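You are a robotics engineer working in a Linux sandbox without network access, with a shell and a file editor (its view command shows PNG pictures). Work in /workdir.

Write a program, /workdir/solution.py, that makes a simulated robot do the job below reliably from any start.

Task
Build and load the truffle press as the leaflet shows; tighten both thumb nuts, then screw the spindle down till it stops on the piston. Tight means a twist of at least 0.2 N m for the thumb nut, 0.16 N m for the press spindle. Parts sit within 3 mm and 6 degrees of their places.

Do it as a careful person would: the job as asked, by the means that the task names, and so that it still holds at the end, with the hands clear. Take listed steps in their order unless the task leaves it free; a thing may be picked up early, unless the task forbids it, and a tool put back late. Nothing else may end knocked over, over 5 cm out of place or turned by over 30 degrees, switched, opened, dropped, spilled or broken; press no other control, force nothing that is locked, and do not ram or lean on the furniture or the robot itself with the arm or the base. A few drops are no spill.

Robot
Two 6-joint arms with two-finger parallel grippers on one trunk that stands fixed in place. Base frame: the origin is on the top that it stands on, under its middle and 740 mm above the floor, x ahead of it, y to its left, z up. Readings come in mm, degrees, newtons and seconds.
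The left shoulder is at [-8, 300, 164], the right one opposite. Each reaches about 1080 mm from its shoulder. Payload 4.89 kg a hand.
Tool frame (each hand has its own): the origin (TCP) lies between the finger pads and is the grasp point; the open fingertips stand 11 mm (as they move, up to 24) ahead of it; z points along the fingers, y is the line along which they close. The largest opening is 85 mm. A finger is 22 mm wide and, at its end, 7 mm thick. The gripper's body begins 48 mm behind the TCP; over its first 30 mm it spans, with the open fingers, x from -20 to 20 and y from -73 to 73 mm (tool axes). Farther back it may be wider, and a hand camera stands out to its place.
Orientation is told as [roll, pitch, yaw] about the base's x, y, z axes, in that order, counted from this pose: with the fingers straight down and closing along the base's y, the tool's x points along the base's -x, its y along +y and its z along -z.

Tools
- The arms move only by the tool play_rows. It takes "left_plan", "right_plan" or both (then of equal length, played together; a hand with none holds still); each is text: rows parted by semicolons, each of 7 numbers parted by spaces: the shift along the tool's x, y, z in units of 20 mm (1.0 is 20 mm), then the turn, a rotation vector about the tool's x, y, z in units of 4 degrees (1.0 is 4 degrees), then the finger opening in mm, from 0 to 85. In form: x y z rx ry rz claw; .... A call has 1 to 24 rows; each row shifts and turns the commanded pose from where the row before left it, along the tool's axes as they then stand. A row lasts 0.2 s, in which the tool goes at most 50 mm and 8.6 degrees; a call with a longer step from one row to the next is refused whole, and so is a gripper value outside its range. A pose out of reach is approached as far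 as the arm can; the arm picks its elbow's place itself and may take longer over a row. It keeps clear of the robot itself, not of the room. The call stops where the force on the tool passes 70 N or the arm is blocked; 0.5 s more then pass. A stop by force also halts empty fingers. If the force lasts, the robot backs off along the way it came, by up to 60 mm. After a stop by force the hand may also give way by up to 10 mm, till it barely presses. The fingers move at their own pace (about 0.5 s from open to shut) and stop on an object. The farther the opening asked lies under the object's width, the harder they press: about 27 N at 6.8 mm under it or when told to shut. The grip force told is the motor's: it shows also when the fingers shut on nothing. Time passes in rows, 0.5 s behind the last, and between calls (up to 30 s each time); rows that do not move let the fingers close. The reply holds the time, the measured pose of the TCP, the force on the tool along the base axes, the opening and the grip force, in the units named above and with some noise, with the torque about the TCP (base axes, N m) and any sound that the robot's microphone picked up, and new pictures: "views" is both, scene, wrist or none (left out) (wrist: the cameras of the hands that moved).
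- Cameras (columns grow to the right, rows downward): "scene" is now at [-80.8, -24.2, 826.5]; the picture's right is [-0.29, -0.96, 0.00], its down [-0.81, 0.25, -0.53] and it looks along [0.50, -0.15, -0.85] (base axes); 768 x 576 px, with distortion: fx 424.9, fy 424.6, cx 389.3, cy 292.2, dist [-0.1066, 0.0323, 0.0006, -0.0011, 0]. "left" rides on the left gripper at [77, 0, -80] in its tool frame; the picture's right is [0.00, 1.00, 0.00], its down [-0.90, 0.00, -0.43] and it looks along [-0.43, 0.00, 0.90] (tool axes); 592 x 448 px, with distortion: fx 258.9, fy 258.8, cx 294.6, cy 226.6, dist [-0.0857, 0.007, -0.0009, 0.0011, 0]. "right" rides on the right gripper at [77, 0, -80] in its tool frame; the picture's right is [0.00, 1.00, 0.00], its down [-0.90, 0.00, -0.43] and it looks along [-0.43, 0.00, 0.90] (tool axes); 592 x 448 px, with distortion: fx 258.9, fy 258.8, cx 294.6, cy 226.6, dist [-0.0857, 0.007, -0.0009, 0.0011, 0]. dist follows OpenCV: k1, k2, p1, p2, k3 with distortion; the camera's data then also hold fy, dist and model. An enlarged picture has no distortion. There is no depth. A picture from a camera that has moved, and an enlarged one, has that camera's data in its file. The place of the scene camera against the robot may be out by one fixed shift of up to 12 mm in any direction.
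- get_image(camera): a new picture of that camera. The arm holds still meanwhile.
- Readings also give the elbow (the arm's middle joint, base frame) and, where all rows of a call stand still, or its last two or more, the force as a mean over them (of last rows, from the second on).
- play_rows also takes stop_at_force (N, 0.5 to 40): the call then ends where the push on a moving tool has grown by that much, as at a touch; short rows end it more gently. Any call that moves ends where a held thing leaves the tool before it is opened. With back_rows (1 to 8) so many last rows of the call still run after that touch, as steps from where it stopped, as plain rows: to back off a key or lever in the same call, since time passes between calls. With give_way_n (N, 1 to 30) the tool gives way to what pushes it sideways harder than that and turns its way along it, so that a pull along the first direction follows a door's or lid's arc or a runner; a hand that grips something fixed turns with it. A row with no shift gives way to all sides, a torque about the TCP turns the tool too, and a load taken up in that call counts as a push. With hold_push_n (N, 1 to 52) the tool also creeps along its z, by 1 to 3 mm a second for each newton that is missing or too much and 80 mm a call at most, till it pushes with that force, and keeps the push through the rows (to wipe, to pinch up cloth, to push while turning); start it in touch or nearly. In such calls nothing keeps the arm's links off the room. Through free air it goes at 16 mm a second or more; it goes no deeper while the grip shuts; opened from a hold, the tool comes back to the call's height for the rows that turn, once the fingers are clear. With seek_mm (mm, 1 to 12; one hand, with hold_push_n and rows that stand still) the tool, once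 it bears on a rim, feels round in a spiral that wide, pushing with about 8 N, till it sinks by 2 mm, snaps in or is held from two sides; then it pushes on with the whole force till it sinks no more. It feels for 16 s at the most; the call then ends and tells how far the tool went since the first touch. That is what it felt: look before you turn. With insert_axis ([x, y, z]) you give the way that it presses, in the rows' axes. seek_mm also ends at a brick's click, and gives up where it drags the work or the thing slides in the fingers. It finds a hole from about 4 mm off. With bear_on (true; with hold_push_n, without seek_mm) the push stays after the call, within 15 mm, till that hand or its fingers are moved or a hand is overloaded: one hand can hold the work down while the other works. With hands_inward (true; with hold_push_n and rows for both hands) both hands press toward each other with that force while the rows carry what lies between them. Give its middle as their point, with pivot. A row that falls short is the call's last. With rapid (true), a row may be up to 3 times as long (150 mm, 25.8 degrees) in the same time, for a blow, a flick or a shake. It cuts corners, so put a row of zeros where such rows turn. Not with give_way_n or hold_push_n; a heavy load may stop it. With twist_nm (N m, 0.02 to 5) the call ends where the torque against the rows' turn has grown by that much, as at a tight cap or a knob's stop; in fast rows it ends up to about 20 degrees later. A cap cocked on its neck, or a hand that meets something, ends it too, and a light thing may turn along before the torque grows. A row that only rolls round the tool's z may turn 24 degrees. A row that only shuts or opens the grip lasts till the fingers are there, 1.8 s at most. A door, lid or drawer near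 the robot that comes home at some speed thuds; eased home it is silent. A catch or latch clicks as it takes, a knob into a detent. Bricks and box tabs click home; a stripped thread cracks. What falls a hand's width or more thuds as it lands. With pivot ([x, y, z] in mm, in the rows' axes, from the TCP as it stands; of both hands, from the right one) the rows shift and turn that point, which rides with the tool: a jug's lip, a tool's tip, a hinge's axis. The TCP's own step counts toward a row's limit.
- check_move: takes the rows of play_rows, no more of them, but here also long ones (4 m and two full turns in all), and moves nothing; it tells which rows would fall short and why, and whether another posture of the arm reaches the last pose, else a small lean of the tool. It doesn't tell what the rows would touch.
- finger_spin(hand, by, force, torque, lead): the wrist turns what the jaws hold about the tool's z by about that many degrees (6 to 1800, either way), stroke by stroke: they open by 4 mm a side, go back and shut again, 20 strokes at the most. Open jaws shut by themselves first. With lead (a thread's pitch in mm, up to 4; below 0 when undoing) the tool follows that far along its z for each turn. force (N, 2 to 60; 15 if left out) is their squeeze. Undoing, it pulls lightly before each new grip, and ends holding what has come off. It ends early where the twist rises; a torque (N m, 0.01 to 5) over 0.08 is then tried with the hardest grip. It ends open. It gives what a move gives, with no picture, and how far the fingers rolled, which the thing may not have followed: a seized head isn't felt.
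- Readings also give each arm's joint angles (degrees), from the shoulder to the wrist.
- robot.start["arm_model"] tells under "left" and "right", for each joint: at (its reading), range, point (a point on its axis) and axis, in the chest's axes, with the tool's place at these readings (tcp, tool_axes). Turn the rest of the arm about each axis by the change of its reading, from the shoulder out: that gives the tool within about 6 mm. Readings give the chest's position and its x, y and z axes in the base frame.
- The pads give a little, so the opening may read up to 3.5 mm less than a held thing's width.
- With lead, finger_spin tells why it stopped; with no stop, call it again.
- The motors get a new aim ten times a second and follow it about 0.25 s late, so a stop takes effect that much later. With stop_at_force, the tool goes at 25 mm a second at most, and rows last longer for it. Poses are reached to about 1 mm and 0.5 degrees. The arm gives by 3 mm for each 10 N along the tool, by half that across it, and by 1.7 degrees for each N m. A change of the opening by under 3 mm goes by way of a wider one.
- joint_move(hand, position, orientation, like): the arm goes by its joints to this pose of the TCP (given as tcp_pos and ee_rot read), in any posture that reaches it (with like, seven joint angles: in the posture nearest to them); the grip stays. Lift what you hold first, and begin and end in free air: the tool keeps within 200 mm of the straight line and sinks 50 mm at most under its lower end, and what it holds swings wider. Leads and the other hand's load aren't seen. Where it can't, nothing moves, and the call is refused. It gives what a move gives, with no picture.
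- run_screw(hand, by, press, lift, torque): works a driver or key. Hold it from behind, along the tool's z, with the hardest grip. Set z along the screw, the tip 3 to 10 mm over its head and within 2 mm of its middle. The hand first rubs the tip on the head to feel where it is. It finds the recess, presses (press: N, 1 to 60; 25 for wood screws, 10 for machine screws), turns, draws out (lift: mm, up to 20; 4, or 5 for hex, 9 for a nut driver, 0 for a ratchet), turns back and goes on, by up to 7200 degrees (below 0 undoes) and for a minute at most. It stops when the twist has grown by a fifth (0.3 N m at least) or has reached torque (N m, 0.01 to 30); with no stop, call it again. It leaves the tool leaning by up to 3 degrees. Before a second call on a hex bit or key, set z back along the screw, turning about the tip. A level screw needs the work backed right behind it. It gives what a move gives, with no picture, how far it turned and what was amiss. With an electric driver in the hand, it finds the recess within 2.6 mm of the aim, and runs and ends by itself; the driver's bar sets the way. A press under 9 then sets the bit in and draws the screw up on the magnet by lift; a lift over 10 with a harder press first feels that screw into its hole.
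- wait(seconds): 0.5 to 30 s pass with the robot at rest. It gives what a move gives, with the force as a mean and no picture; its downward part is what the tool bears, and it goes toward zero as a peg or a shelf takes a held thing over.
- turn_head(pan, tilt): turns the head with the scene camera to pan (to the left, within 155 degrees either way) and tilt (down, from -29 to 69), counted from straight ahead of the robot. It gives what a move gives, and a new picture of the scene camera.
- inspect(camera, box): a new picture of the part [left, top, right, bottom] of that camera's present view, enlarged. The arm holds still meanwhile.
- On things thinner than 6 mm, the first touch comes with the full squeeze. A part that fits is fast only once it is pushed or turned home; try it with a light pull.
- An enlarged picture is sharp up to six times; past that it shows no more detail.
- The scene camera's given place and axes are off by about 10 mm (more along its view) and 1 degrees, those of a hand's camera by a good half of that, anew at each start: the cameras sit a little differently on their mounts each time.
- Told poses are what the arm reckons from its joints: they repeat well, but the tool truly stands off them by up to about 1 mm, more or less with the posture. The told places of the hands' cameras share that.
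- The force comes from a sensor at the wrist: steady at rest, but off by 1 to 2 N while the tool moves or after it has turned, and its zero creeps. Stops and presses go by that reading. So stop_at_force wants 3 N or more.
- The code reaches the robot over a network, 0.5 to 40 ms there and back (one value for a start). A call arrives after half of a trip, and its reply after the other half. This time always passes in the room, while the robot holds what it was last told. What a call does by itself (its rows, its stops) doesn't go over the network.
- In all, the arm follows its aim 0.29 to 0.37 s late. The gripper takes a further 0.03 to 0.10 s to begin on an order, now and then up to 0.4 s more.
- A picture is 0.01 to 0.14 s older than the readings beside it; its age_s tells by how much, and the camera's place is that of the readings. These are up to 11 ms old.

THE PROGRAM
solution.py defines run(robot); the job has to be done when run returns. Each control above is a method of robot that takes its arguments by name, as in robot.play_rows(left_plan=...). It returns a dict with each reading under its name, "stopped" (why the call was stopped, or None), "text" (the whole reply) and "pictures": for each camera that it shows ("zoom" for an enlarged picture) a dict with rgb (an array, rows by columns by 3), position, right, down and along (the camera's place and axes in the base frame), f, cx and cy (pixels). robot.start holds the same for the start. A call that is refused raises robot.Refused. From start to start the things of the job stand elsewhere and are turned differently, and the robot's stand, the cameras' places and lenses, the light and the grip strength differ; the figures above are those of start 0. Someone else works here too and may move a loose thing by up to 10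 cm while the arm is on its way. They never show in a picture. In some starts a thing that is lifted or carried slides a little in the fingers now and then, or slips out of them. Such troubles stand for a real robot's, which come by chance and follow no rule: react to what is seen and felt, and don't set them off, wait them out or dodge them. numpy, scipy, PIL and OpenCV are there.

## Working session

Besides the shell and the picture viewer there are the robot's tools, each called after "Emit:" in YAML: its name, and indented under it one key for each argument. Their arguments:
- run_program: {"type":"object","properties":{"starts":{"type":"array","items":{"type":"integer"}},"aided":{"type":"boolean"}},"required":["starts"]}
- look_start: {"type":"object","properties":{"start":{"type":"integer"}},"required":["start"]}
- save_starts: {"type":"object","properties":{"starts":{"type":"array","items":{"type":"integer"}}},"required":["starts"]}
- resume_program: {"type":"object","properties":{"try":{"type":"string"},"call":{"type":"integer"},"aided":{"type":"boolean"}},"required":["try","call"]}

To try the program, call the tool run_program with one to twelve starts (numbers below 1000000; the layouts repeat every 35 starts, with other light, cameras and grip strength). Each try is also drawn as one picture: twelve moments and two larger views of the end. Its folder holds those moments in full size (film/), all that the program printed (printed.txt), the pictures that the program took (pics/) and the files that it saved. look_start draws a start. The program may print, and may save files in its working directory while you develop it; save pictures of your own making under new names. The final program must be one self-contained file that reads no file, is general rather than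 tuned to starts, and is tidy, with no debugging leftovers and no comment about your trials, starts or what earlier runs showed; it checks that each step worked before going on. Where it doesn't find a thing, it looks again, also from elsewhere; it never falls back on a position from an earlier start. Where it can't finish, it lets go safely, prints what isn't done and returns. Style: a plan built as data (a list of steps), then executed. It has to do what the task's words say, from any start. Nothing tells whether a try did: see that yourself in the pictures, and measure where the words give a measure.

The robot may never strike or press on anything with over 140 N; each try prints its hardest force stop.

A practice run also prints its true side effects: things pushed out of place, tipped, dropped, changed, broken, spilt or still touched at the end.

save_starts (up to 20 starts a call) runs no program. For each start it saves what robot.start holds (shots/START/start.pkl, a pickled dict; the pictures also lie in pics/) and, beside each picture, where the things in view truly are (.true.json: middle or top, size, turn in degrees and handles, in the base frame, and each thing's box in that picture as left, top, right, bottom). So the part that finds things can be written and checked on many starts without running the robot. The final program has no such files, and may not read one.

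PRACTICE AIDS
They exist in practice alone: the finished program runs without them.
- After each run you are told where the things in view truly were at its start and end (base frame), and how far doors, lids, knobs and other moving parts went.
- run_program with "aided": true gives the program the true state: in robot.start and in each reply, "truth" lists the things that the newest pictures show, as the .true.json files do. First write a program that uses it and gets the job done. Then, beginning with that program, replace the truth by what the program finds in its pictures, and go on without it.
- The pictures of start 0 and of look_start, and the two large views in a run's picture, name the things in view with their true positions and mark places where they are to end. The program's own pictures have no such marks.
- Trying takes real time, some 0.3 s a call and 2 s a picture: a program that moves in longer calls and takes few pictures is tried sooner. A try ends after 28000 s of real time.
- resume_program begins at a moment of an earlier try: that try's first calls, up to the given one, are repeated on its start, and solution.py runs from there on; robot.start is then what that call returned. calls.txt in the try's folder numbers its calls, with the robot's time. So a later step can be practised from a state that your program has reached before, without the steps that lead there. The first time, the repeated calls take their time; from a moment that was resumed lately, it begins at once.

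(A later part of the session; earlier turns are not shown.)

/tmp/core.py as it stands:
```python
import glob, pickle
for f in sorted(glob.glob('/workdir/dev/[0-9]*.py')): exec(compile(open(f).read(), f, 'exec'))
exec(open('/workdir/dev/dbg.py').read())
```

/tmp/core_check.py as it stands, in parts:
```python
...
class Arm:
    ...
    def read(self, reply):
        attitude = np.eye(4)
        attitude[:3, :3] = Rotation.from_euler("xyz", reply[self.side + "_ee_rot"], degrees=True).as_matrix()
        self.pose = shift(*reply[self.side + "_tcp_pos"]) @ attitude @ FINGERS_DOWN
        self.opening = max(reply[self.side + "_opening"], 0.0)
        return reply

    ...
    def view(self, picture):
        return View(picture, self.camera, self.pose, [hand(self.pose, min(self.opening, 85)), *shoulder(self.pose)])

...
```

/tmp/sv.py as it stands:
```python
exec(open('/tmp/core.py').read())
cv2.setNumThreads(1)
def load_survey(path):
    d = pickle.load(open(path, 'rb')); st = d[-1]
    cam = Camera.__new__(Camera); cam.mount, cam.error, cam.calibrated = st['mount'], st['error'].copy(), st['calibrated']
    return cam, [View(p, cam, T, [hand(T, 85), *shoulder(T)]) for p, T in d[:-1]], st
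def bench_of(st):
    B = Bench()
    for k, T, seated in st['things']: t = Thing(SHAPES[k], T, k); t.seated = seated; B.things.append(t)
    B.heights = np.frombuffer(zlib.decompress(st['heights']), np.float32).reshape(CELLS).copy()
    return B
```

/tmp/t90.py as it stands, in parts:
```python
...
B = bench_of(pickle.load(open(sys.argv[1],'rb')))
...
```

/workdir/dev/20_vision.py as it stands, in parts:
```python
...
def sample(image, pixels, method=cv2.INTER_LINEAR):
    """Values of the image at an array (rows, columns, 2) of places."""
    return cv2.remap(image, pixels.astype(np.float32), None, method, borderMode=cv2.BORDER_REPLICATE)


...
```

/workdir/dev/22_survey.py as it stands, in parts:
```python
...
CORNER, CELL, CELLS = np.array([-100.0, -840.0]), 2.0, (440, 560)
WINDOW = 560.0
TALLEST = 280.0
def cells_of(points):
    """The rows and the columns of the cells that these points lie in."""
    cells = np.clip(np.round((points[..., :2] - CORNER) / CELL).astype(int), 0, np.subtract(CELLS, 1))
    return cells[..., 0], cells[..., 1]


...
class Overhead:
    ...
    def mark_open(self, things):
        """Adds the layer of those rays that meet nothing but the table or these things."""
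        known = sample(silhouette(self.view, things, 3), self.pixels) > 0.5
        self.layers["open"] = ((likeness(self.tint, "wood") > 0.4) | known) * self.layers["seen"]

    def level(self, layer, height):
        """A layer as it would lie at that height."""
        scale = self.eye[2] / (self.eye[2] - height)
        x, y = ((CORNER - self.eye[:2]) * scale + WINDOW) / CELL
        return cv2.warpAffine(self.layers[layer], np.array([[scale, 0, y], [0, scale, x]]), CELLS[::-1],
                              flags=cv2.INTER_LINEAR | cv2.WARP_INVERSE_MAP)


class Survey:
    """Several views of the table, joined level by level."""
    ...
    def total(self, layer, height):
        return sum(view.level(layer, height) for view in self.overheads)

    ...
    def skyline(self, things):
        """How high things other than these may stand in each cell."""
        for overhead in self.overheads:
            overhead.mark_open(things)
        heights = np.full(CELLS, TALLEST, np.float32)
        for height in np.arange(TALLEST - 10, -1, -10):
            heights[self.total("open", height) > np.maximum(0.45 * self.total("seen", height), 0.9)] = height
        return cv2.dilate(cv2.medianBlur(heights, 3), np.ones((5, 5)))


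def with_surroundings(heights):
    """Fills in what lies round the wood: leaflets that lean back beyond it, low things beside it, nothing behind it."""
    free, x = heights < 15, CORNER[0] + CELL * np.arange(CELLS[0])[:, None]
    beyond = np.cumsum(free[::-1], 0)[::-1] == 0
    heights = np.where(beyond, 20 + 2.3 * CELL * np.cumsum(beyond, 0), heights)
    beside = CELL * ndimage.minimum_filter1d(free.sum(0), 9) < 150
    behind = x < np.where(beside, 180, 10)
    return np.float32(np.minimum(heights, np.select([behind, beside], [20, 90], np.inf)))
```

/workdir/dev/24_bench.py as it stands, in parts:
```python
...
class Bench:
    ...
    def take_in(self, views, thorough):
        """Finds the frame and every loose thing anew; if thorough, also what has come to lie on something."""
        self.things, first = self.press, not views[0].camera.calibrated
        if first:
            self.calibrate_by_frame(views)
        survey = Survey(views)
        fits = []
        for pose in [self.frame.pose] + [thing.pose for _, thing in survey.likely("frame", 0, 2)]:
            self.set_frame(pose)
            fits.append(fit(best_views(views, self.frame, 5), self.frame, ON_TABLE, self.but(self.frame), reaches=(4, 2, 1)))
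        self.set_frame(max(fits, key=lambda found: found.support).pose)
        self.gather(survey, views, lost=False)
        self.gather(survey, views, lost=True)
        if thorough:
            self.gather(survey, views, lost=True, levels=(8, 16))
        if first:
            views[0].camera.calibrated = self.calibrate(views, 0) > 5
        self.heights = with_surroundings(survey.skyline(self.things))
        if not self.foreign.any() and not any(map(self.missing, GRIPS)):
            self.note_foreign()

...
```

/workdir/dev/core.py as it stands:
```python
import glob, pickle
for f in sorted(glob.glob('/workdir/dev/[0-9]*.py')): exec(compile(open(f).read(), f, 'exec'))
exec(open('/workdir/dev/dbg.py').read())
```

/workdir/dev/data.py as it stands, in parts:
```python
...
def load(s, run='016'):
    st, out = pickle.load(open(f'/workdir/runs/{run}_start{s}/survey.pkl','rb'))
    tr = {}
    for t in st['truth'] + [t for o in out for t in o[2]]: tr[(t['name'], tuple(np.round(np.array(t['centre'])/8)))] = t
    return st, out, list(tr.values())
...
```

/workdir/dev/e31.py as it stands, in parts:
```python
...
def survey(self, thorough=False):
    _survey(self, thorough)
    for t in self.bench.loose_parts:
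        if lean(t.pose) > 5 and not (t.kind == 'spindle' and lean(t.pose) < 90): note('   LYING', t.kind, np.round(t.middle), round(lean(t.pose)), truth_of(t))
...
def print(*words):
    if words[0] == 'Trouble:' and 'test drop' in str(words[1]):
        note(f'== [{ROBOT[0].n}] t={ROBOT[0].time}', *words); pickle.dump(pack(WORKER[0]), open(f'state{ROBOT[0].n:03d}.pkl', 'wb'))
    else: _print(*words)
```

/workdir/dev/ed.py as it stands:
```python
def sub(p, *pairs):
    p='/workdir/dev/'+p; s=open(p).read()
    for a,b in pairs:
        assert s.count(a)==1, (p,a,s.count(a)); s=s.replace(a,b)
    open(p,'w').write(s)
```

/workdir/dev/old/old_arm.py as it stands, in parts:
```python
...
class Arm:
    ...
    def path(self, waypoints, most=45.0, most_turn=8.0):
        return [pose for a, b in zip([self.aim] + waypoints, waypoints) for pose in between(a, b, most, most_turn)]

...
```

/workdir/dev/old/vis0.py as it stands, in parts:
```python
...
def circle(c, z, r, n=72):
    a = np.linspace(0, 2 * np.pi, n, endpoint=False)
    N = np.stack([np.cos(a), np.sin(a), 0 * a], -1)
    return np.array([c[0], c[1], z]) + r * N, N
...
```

View /tmp/a.png

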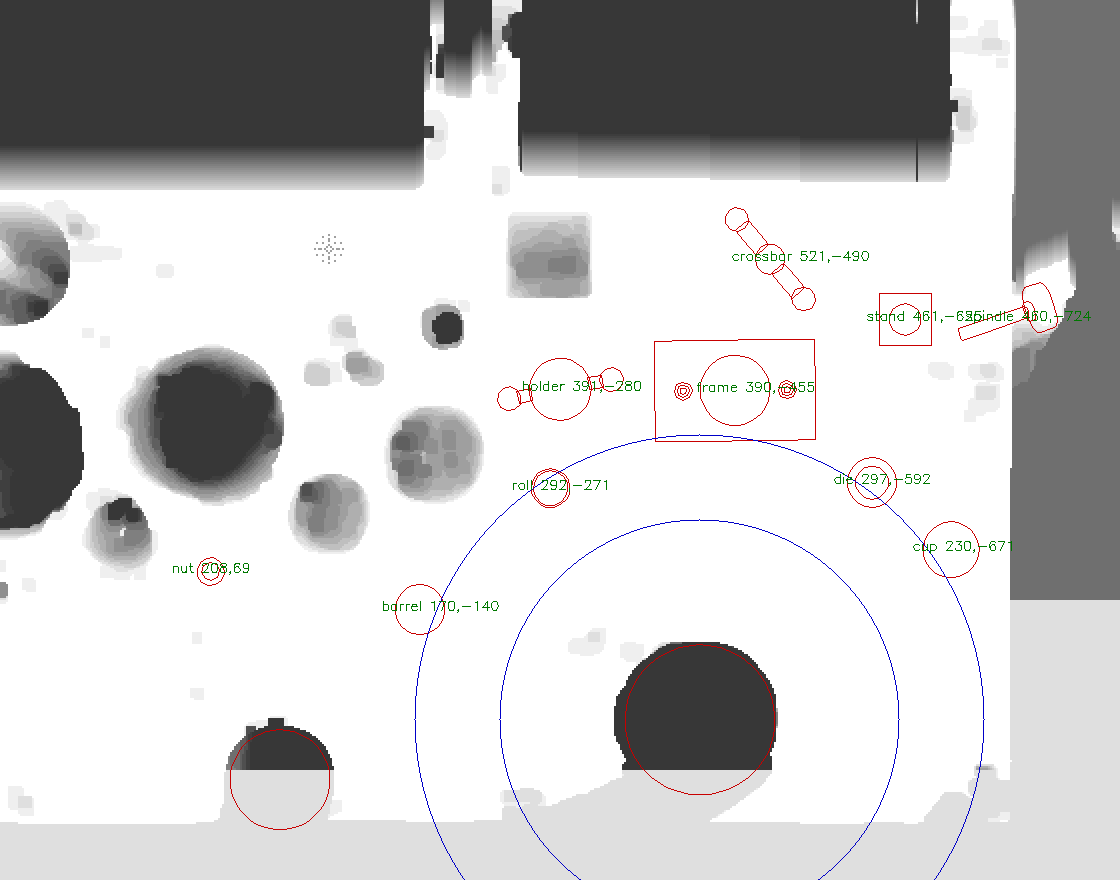

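```bash
cd /workdir; cat > /tmp/u1.py <<'E'
exec(open('/tmp/sv.py').read())
import sys
cam, views, st = load_survey(sys.argv[1]); B = bench_of(st)
c = np.array(eval(sys.argv[2]), float)
S = Survey(views); ims=[]
for o in S.overheads:
    o.mark_open(B.things)
    line = np.arange(-WINDOW, WINDOW, CELL)
    o.layers['rgb'] = np.float32(sample(o.view.image, o.pixels))
    i, j = cells_of(c); h=60
    seen = o.level('seen', 70)[i-h:i+h, j-h:j+h]
    if seen[h,h] < 0.5: continue
    rgb = o.level('rgb', 70)[i-h:i+h, j-h:j+h]; op = o.level('open', 70)[i-h:i+h, j-h:j+h]
    a = np.vstack([np.clip(rgb*1.3,0,255), np.dstack([op*255, op*255, seen*255])])
    ims.append(cv2.resize(np.uint8(a), None, fx=1.8, fy=1.8, interpolation=cv2.INTER_CUBIC))
print(len(ims)); ims += [ims[0]*0]*(-len(ims)%6)
cv2.imwrite('/tmp/a.png', np.vstack([np.hstack(ims[k:k+6]) for k in range(0,len(ims),6)])[..., ::-1])
E
python3 /tmp/u1.py runs/041_start60/survey780.pkl "[428,-65,0]"; sed -n 1,110p dev/20_vision.py
```

```text
10
# ---------------------------------------------------------------- seeing

class Camera:
    """A camera: its told place on what carries it, and the step from there to its true one."""

    def __init__(self, picture, carrier):
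        self.mount = inverse(carrier) @ told_pose(picture)
        self.error, self.calibrated = np.zeros(6), False


def told_pose(picture):
    left, _, right = np.linalg.svd(np.array([picture["right"], picture["down"], picture["along"]]).T)
    pose = shift(*picture["position"])
    pose[:3, :3] = left @ right
    return pose


class View:
    """One picture, with the pose of what carried the camera and the robot's parts that are in the way."""

    def __init__(self, picture, camera, carrier, in_the_way=()):
        self.camera, self.told, self.in_the_way = camera, carrier @ camera.mount, list(in_the_way)
        self.focal = np.array([picture["f"], picture.get("fy", picture["f"])])
        self.centre = np.array([picture["cx"], picture["cy"]])
        self.distortion = picture.get("dist")
        self.rgb = picture["rgb"]
        self.size = np.array(self.rgb.shape[1::-1])
        gain = np.float32(110.0 / max(np.median(self.rgb.mean(2)), 50.0))
        self.image = cv2.GaussianBlur(self.rgb * gain, (0, 0), 0.7)
        self.tones = np.sqrt(440 * (self.image + 6))
        self.fields = {}

    @property
    def pose(self):
        return self.told @ step(self.camera.error)

    def project(self, points, pose=None):
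        local = apply(inverse(self.pose if pose is None else pose), points)
        depth = np.maximum(local[..., 2], 1.0)
        x, y = local[..., 0] / depth, local[..., 1] / depth
        if self.distortion is not None:
            k1, k2, p1, p2 = self.distortion[:4]
            r2 = np.minimum(x * x + y * y, 3.5)
            radial = 1 + r2 * (k1 + r2 * k2)
            x, y = (x * radial + 2 * p1 * x * y + p2 * (r2 + 2 * x * x),
                    y * radial + 2 * p2 * x * y + p1 * (r2 + 2 * y * y))
        return np.stack([x, y], -1) * self.focal + self.centre

    def inside(self, pixels, margin=3.0):
        return ((pixels > margin) & (pixels < self.size - 1 - margin)).all(-1)

    def scale(self, point):
        """Millimetres per pixel at that point."""
        return max(apply(inverse(self.pose), point)[2], 1.0) / self.focal[0]

    def field(self, blur):
        """Edge direction at each pixel as a doubled angle, of length near 1 on a clear edge."""
        blur = max(0.7, 2 ** (round(2 * np.log2(blur)) / 2))
        if blur not in self.fields:
            self.fields[blur] = edge_field(self.tones, blur)
        return self.fields[blur]


def sample(image, pixels, method=cv2.INTER_LINEAR):
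    """Values of the image at an array (rows, columns, 2) of places."""
    return cv2.remap(image, pixels.astype(np.float32), None, method, borderMode=cv2.BORDER_REPLICATE)


def edge_field(image, blur):
    fine = max(0.5, blur / 2)
    smooth = cv2.GaussianBlur(image, (0, 0), fine)
    gx, gy = (cv2.Sobel(smooth, cv2.CV_32F, *order, scale=np.hypot(fine, 0.9) / 8) for order in ((1, 0), (0, 1)))
    xx, xy, yy = ((a * b).sum(2) for a, b in ((gx, gx), (gx, gy), (gy, gy)))
    tensor = cv2.GaussianBlur(np.dstack([xx - yy, 2 * xy, xx + yy]), (0, 0), blur * 0.7)
    return tensor[..., :2] / (tensor[..., 2:] + 60.0)


def hidden(points, eye, things):
    """Which points are hidden from the eye by any of the things."""
    rays = eye - points
    far = length(rays)
    rays = rays / far[:, None]
    blocked = np.zeros(len(points), bool)
    for thing in things:
        towards = thing.middle - points
        along = (towards * rays).sum(1)
        half = np.sqrt(np.maximum(thing.shape.radius ** 2 - (towards ** 2).sum(1) + along ** 2, 0))
        first, last = np.maximum(along - half, 0.5), np.minimum(along + half, far - 25)
        test = np.flatnonzero((last > first) & ~blocked)
        depths = first[test, None] + (last - first)[test, None] * np.linspace(0, 1, 36) ** 1.4
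        blocked[test] = (thing.distance(points[test, None] + depths[..., None] * rays[test, None]) < -0.8).any(1)
    return blocked


def facing_edges(thing, eye):
    """Points and tangents, in the thing's own frame, of its edges and outlines as seen from the eye."""
    shape, eye = thing.shape, apply(inverse(thing.pose), eye)
    edges = shape.edges if standing(thing) else shape.contours if on_its_side(thing) else shape.underside
    points, tangents, fillets = edges[:, :3], edges[:, 3:6], edges[:, 6]
    points = points + fillets[:, None] * unit(np.cross(tangents, eye - points))
    rays = unit(eye - points)
    keep = (shape.distance(points) > -0.9) & (length(np.cross(tangents, rays)) > 0.25)
    keep &= (fillets == 0) | (shape.distance(points - 6 * rays) > -0.8)
    return points[keep], tangents[keep]


def outline(view, thing, others=()):
    """Those of the thing's edges that lie in the picture and are hidden by nothing."""
    points, tangents = facing_edges(thing, origin(view.pose))
    placed = apply(thing.pose, points)
```

View /tmp/a.png

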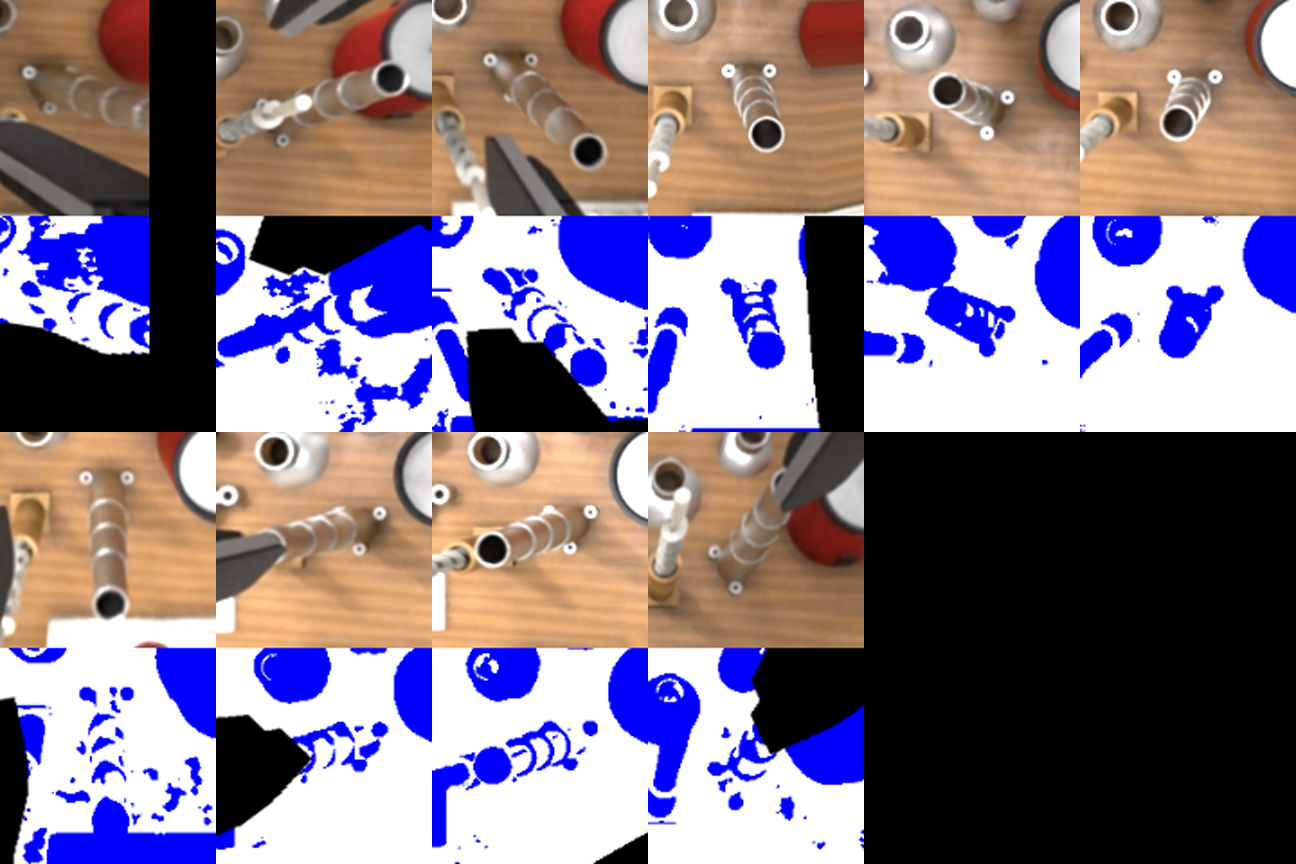

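```bash
cd /workdir; ls runs/03[5-7]_*/survey0*.pkl runs/041_*/survey0*.pkl | awk -F/ '{print $2"/"$3}' | tr '\n' ' '; cat > /tmp/u2.py <<'E'
exec(open('/tmp/sv.py').read())
import sys
from multiprocessing import Pool
def one(path):
    cam, views, st = load_survey(path)
    d = os.path.dirname(path); n = int(path.split('survey')[1][:-4])
    nxt = min((int(f.split('state')[1][:-4]), f) for f in glob.glob(d + '/state*.pkl') if int(f.split('state')[1][:-4]) >= n)[1]
    st = pickle.load(open(nxt, 'rb')); B = bench_of(st); cam.error = st['error']
    S = Survey(views)
    for o in S.overheads: o.mark_open(B.things)
    L = np.arange(0, TALLEST, 10)
    op = np.float16([S.total('open', h) for h in L]); se = np.float16([S.total('seen', h) for h in L])
    name = '/tmp/vol_' + os.path.basename(d) + f'_{n}.npz'
    np.savez_compressed(name, op=op, se=se); pickle.dump(st, open(name[:-4] + '.pkl', 'wb'))
    return name
with Pool(3) as p: print(p.map(one, sys.argv[1:]))
E
nproc; python3 /tmp/u2.py runs/041_start{60,45,68,69,37,66}/survey034.pkl
```

```text
035_start20/survey061.pkl 035_start21/survey034.pkl 035_start22/survey034.pkl 035_start22/survey079.pkl 035_start23/survey034.pkl 035_start24/survey034.pkl 035_start85/survey055.pkl 036_start25/survey034.pkl 036_start26/survey034.pkl 036_start27/survey034.pkl 036_start28/survey034.pkl 036_start29/survey034.pkl 036_start57/survey034.pkl 037_start30/survey037.pkl 037_start31/survey037.pkl 037_start32/survey037.pkl 037_start33/survey037.pkl 037_start34/survey037.pkl 037_start34/survey078.pkl 037_start62/survey037.pkl 041_start37/survey037.pkl 041_start37/survey087.pkl 041_start45/survey037.pkl 041_start45/survey087.pkl 041_start60/survey034.pkl 041_start60/survey084.pkl 041_start66/survey037.pkl 041_start66/survey084.pkl 041_start68/survey037.pkl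 041_start68/survey087.pkl 041_start69/survey037.pkl 041_start69/survey086.pkl 2multiprocessing.pool.RemoteTraceback: 
"""
Traceback (most recent call last):
  File "/tmp/u2.py", line 5, in one
    cam, views, st = load_survey(path)
                     ~~~~~~~~~~~^^^^^^
  File "<string>", line 4, in load_survey
FileNotFoundError: [Errno 2] No such file or directory: 'runs/041_start45/survey034.pkl'
"""

The above exception was the direct cause of the following exception:

Traceback (most recent call last):
  File "/tmp/u2.py", line 16, in <module>
    with Pool(3) as p: print(p.map(one, sys.argv[1:]))
                             ~~~~~^^^^^^^^^^^^^^^^^^^
FileNotFoundError: [Errno 2] No such file or directory: 'runs/041_start45/survey034.pkl'
```

```bash
cd /workdir; sed -i 's/Pool(3)/Pool(2)/' /tmp/u2.py; time python3 /tmp/u2.py runs/041_start60/survey{034,780}.pkl runs/041_start{45,68,69,37,66}/survey037.pkl runs/036_start{25,26,27,28,29}/survey034.pkl >/dev/null
cat > /tmp/u3.py <<'E'
exec(open('/tmp/sv.py').read())
import sys
def old(op, se):
    heights = np.full(CELLS, TALLEST, np.float32)
    for k in range(len(op))[::-1]: heights[op[k] > np.maximum(0.45 * se[k], 0.9)] = 10 * k
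    return heights
def new(op, se, share=0.1, count=3.5):
    h = old(op, se)
    for k in range(len(op)):
        solid = (op[k] < share * se[k]) & (se[k] > count)
        h[solid] = np.maximum(h[solid], 10 * k + 10)
    return h
def fin(h): return with_surroundings(cv2.dilate(cv2.medianBlur(h, 3), np.ones((5, 5))))
ims = []
for f in sorted(glob.glob('/tmp/vol_*.npz')):
    d = np.load(f); op, se = np.float32(d['op']), np.float32(d['se'])
    a, b = fin(old(op, se)), fin(new(op, se, *eval(sys.argv[1])))
    g = np.uint8(255 - np.clip(a * 1.2, 0, 200)); im = np.dstack([g] * 3)
    more = b > a + 25; im[more] = np.c_[np.zeros(more.sum()), np.clip(255 - b[more] * 1.4, 0, 255), np.full(more.sum(), 255)]
    im = np.ascontiguousarray(im[50:400, 20:520][::-1, ::-1])
    ty = -65 if b[cells_of(np.array([353, 70, 0]))] > 40 else 135; i, j = cells_of(np.array([428, ty, 0]))
    txt = f"{f[9:-4]} tower {a[i-8:i+8, j-8:j+8].max():.0f} -> {b[i-8:i+8, j-8:j+8].max():.0f}"
    cv2.putText(im, txt, (5, 340), 0, 0.5, (0, 100, 0), 1); ims.append(im)
cv2.imwrite('/tmp/a.png', np.vstack([np.hstack(ims[k:k+3]) for k in range(0, 12, 3)]))
E
python3 /tmp/u3.py "0.1,3.5"
```

```text
real	0m17.455s
user	0m31.205s
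sys	0m2.083s
```

View /tmp/a.png

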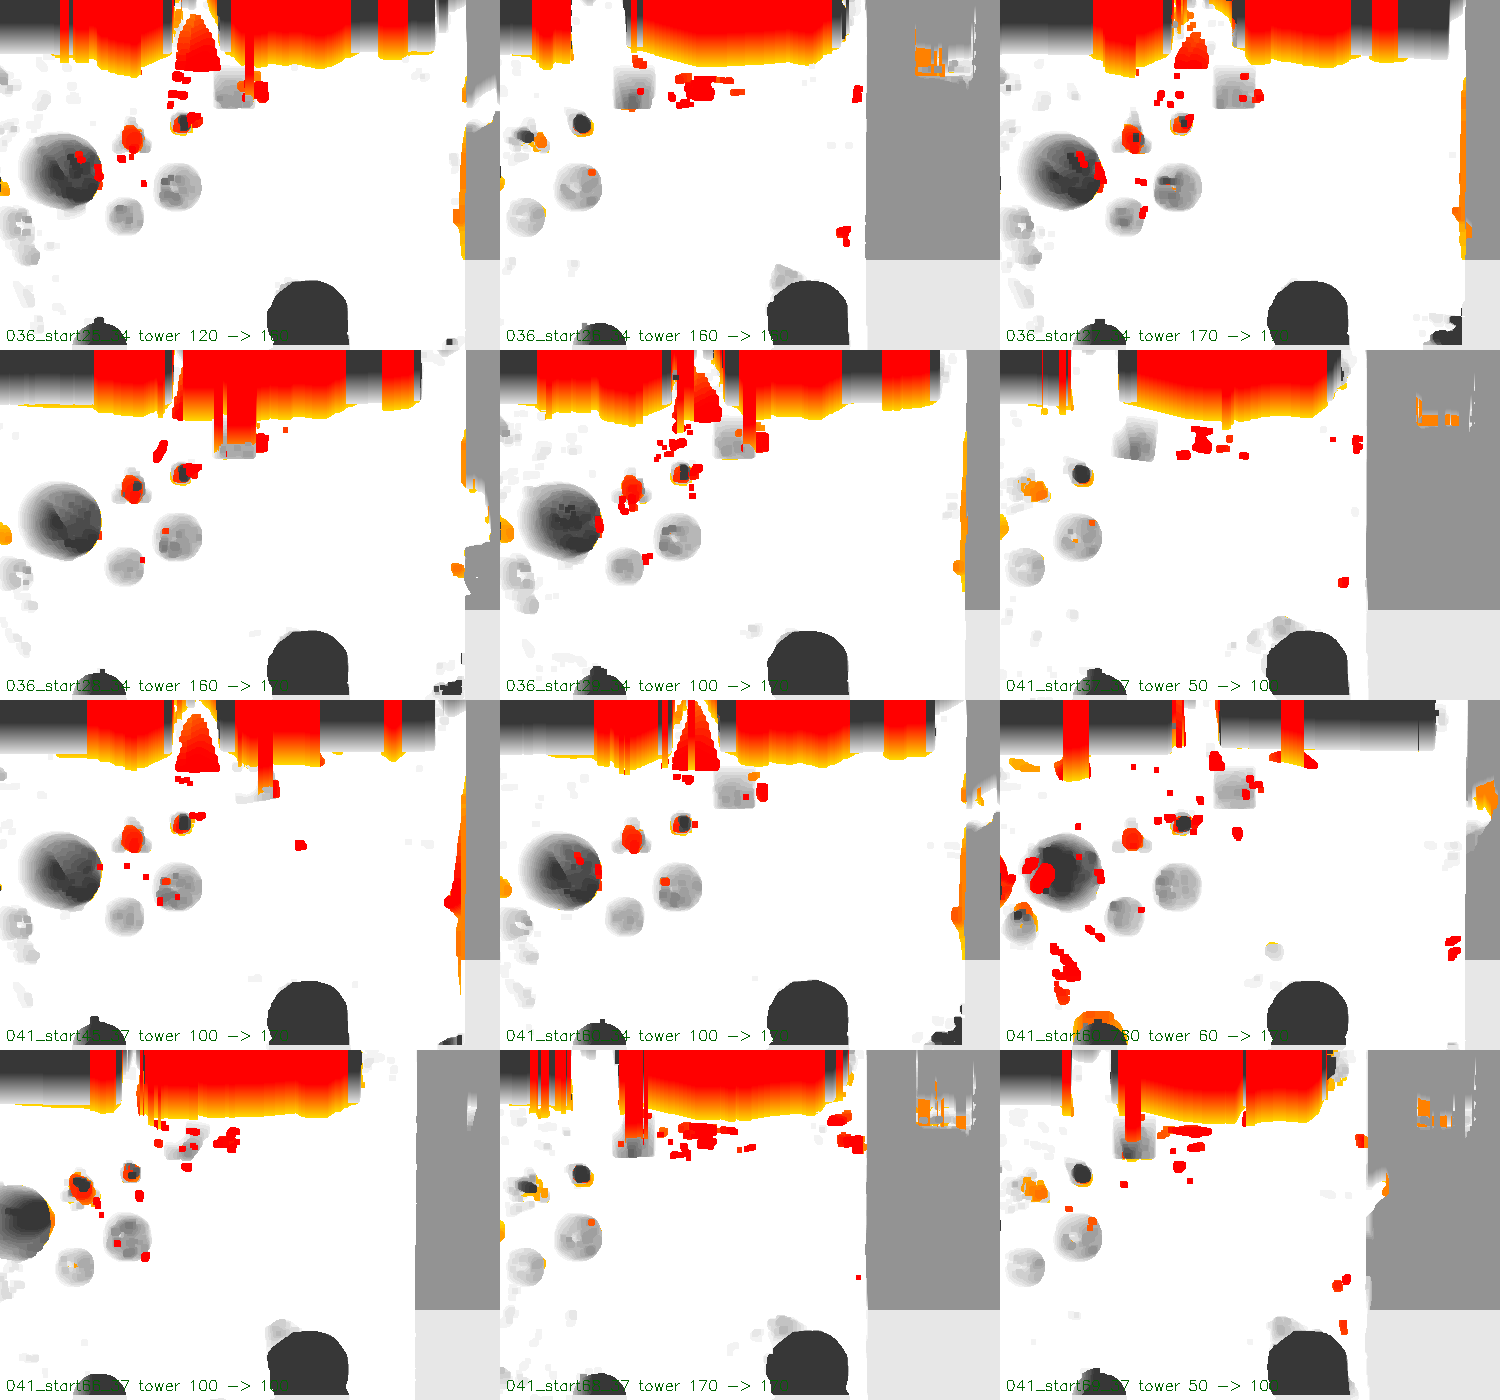

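```bash
cd /workdir; python3 - <<'E'
s=open('/tmp/u3.py').read()
s=s.replace('''def new(op, se, share=0.1, count=3.5):
    h = old(op, se)
    for k in range(len(op)):
        solid = (op[k] < share * se[k]) & (se[k] > count)
''','''def new(op, se, share=0.1, count=3.5, col=0.4):
    h = old(op, se); co, cs = np.cumsum(op, 0), np.cumsum(se, 0)
    for k in range(len(op)):
        solid = (op[k] < share * se[k]) & (se[k] > count) & (co[k] < col * cs[k])
''').replace("(5, 340)","(150, 270)")
open('/tmp/u3.py','w').write(s)
E
python3 /tmp/u3.py "0.15,2.5,0.4"
```

```text
(no output)
```

View /tmp/a.png

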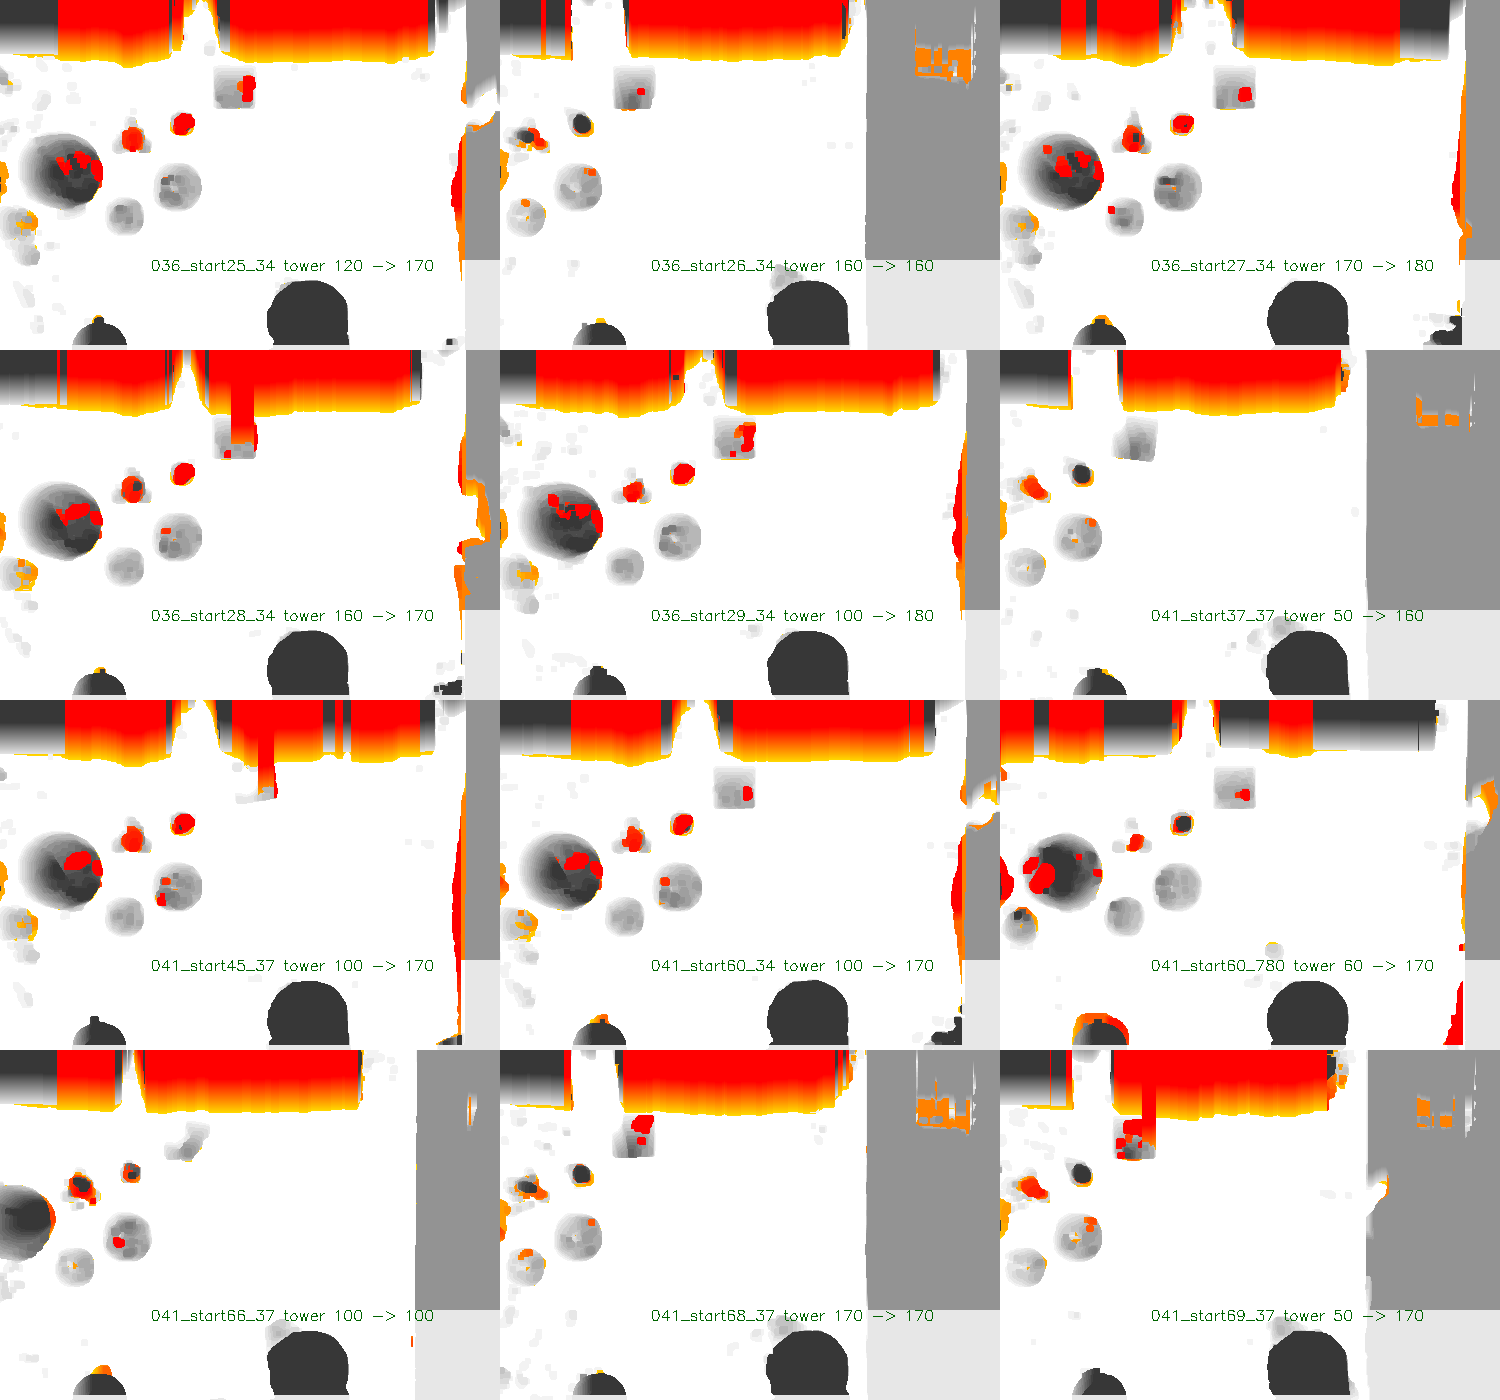

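```bash
cd /workdir; cat > /tmp/p1.py <<'E'
exec(open('/workdir/dev/ed.py').read())
sub('22_survey.py', ('''        """How high things other than these may stand in each cell."""
        for overhead in self.overheads:
            overhead.mark_open(things)
        heights = np.full(CELLS, TALLEST, np.float32)
        for height in np.arange(TALLEST - 10, -1, -10):
            heights[self.total("open", height) > np.maximum(0.45 * self.total("seen", height), 0.9)] = height
        return cv2.dilate(cv2.medianBlur(heights, 3), np.ones((5, 5)))


def with_surroundings(heights):
    """Fills in what lies round the wood: leaflets that lean back beyond it, low things beside it, nothing behind it."""
''', '''        """How high things other than these may stand in each cell: the lowest open level, and the highest filled one.

        The two differ for polished steel, whose sides mirror the wood.
        """
        for overhead in self.overheads:
            overhead.mark_open(things)
        heights, tops, shut_below = np.full(CELLS, TALLEST, np.float32), np.zeros(CELLS, np.float32), 0
        for height in np.arange(0, TALLEST, 10):
            clear, seen = self.total("open", height), self.total("seen", height)
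            shut_below += 0.4 * seen - clear
            heights[(clear > np.maximum(0.45 * seen, 0.9)) & (heights > height)] = height
            tops[(clear < 0.15 * seen) & (seen > 2.5) & (shut_below > 0)] = height + 10
        return cv2.dilate(cv2.medianBlur(heights, 3), np.ones((5, 5))), cv2.dilate(cv2.medianBlur(tops, 5), np.ones((9, 9)))


def with_surroundings(heights, tops):
    """Fills in what lies round the wood: leaflets that lean back beyond it, low things beside it, nothing behind it.

    Near these, the views end on them, and so every level looks filled.
    """
'''), ('''    behind = x < np.where(beside, 180, 10)
''', '''    behind = x < np.where(beside, 180, 10)
    heights = np.maximum(heights, tops * (CELL * ndimage.distance_transform_edt(~(beyond | beside | behind)) > 115))
'''))
sub('24_bench.py', ("with_surroundings(survey.skyline(self.things))", "with_surroundings(*survey.skyline(self.things))"))
E
python3 /tmp/p1.py; cat > /tmp/u4.py <<'E'
exec(open('/tmp/sv.py').read())
import sys
from multiprocessing import Pool
def one(path):
    cam, views, st = load_survey(path)
    d = os.path.dirname(path); n = int(path.split('survey')[1][:-4])
    nxt = min((int(f.split('state')[1][:-4]), f) for f in glob.glob(d + '/state*.pkl') if int(f.split('state')[1][:-4]) >= n)[1]
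    st = pickle.load(open(nxt, 'rb')); B = bench_of(st); cam.error = st['error']
    h, tops = Survey(views).skyline(B.things)
    a, b = with_surroundings(h, tops * 0), with_surroundings(h, tops)
    g = np.uint8(255 - np.clip(a * 1.2, 0, 200)); im = np.dstack([g] * 3)
    more = b > a + 25; im[more] = np.c_[np.zeros(more.sum()), np.clip(255 - b[more] * 1.4, 0, 255), np.full(more.sum(), 255)]
    for t in B.things: cv2.circle(im, np.int32(cells_of(t.middle)[::-1]).tolist(), 8, (0, 160, 0), 1)
    im = np.ascontiguousarray(im[50:400, 60:560][::-1, ::-1])
    cv2.putText(im, path[5:-4], (120, 270), 0, 0.5, (0, 100, 0), 1); return im
with Pool(2) as p: ims = p.map(one, sys.argv[1:])
cv2.imwrite('/tmp/a.png', np.vstack([np.hstack(ims[k:k+3]) for k in range(0, len(ims), 3)]))
E
python3 /tmp/u4.py runs/041_start60/survey{034,780}.pkl runs/041_start{45,68,69,37,66}/survey037.pkl runs/036_start{25,29}/survey034.pkl; cat /tmp/t90.py; ls runs/041_start45/*.pkl runs/041_start37/*.pkl| tr '\n' ' ' | sed 's/runs.041_start//g'
```

```text
exec(open('/tmp/sv.py').read())
import sys
B = bench_of(pickle.load(open(sys.argv[1],'rb')))
th = B.find(sys.argv[2], False)[0]
print(six(th.pose), th.middle, lean(th.pose))
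H = any_holds(th); print('holds', len(H))
for x,h in H: print(x, h.width, round(h.cost,1), six(th.pose @ shift(x) @ inverse(h.held)))
G = grasps(B, th, H); print('grasps', len(G))
for g in G[:10]: print(f'{g.cost:.1f}', g.hold.width, g.opening, six(g.tool), np.round(posture(g.tool)), f'{strain(g.tool):.1f} {scrape(g.tool, th):.1f}', risk(B, g.tool, gripper(round(g.opening)).skin))
gaps = B.gaps(th)
C = carries(B, th, H, lambda hold: table_goals(gaps, th, hold)); print('carries', len(C))
rows=[]
for (x, hold), spin in itertools.product(H, [0] if on_its_side(th) else range(0,360,10)):
    tool = th.pose @ shift(x) @ turn(z=spin) @ inverse(hold.held)
    m = np.min([margins(backed(tool,b)) for b in (0,37,75)],0); skin=gripper(round(hold.width+11)).skin
    rows.append((m.min(), m.argmin(), x, spin, round(lean(tool@FINGERS_DOWN)), room(tool, skin, B.but(th)), risk(B, tool, skin), fits_round(th, tool, hold.width), np.round(posture(tool))))
for r in sorted(rows, key=lambda r:-r[0])[:16]: print(np.round(r[:8],1), r[8])
37/fits.pkl 37/state003.pkl 37/state037.pkl 37/state050.pkl 37/state102.pkl 37/state1034.pkl 37/state1047.pkl 37/state116.pkl 37/state1289.pkl 37/state1406.pkl 37/state213.pkl 37/state326.pkl 37/state481.pkl 37/state550.pkl 37/state564.pkl 37/state616.pkl 37/state630.pkl 37/state683.pkl 37/state698.pkl 37/state767.pkl 37/state781.pkl 37/state888.pkl 37/state902.pkl 37/state969.pkl 37/state983.pkl 37/survey037.pkl 37/survey087.pkl 37/survey1019.pkl 37/survey1083.pkl 37/survey1137.pkl 37/survey1188.pkl 37/survey1239.pkl 37/survey1289.pkl 37/survey1339.pkl 37/survey1390.pkl 37/survey152.pkl 37/survey267.pkl 37/survey379.pkl 37/survey430.pkl 37/survey535.pkl 37/survey600.pkl 37/survey666.pkl 37/survey735.pkl 37/survey817.pkl 37/survey872.pkl 37/survey938.pkl 45/fits.pkl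 45/state003.pkl 45/state037.pkl 45/state051.pkl 45/state103.pkl 45/state1133.pkl 45/state117.pkl 45/state1445.pkl 45/state1578.pkl 45/state168.pkl 45/state181.pkl 45/state250.pkl 45/state264.pkl 45/state316.pkl 45/state330.pkl 45/state381.pkl 45/state396.pkl 45/state448.pkl 45/state463.pkl 45/state533.pkl 45/state547.pkl 45/state599.pkl 45/state651.pkl 45/state701.pkl 45/state753.pkl 45/state805.pkl 45/state820.pkl 45/survey037.pkl 45/survey087.pkl 45/survey1003.pkl 45/survey1052.pkl 45/survey1068.pkl 45/survey1117.pkl 45/survey1133.pkl 45/survey1185.pkl 45/survey1234.pkl 45/survey1250.pkl 45/survey1299.pkl 45/survey1315.pkl 45/survey1364.pkl 45/survey1380.pkl 45/survey1429.pkl 45/survey1445.pkl 45/survey1497.pkl 45/survey153.pkl 45/survey1547.pkl 45/survey1563.pkl 45/survey217.pkl 45/survey233.pkl 45/survey300.pkl 45/survey366.pkl 45/survey432.pkl 45/survey500.pkl 45/survey583.pkl 45/survey599.pkl 45/survey651.pkl 45/survey701.pkl 45/survey753.pkl 45/survey805.pkl 45/survey856.pkl 45/survey872.pkl 45/survey922.pkl 45/survey938.pkl 45/survey987.pkl 
```

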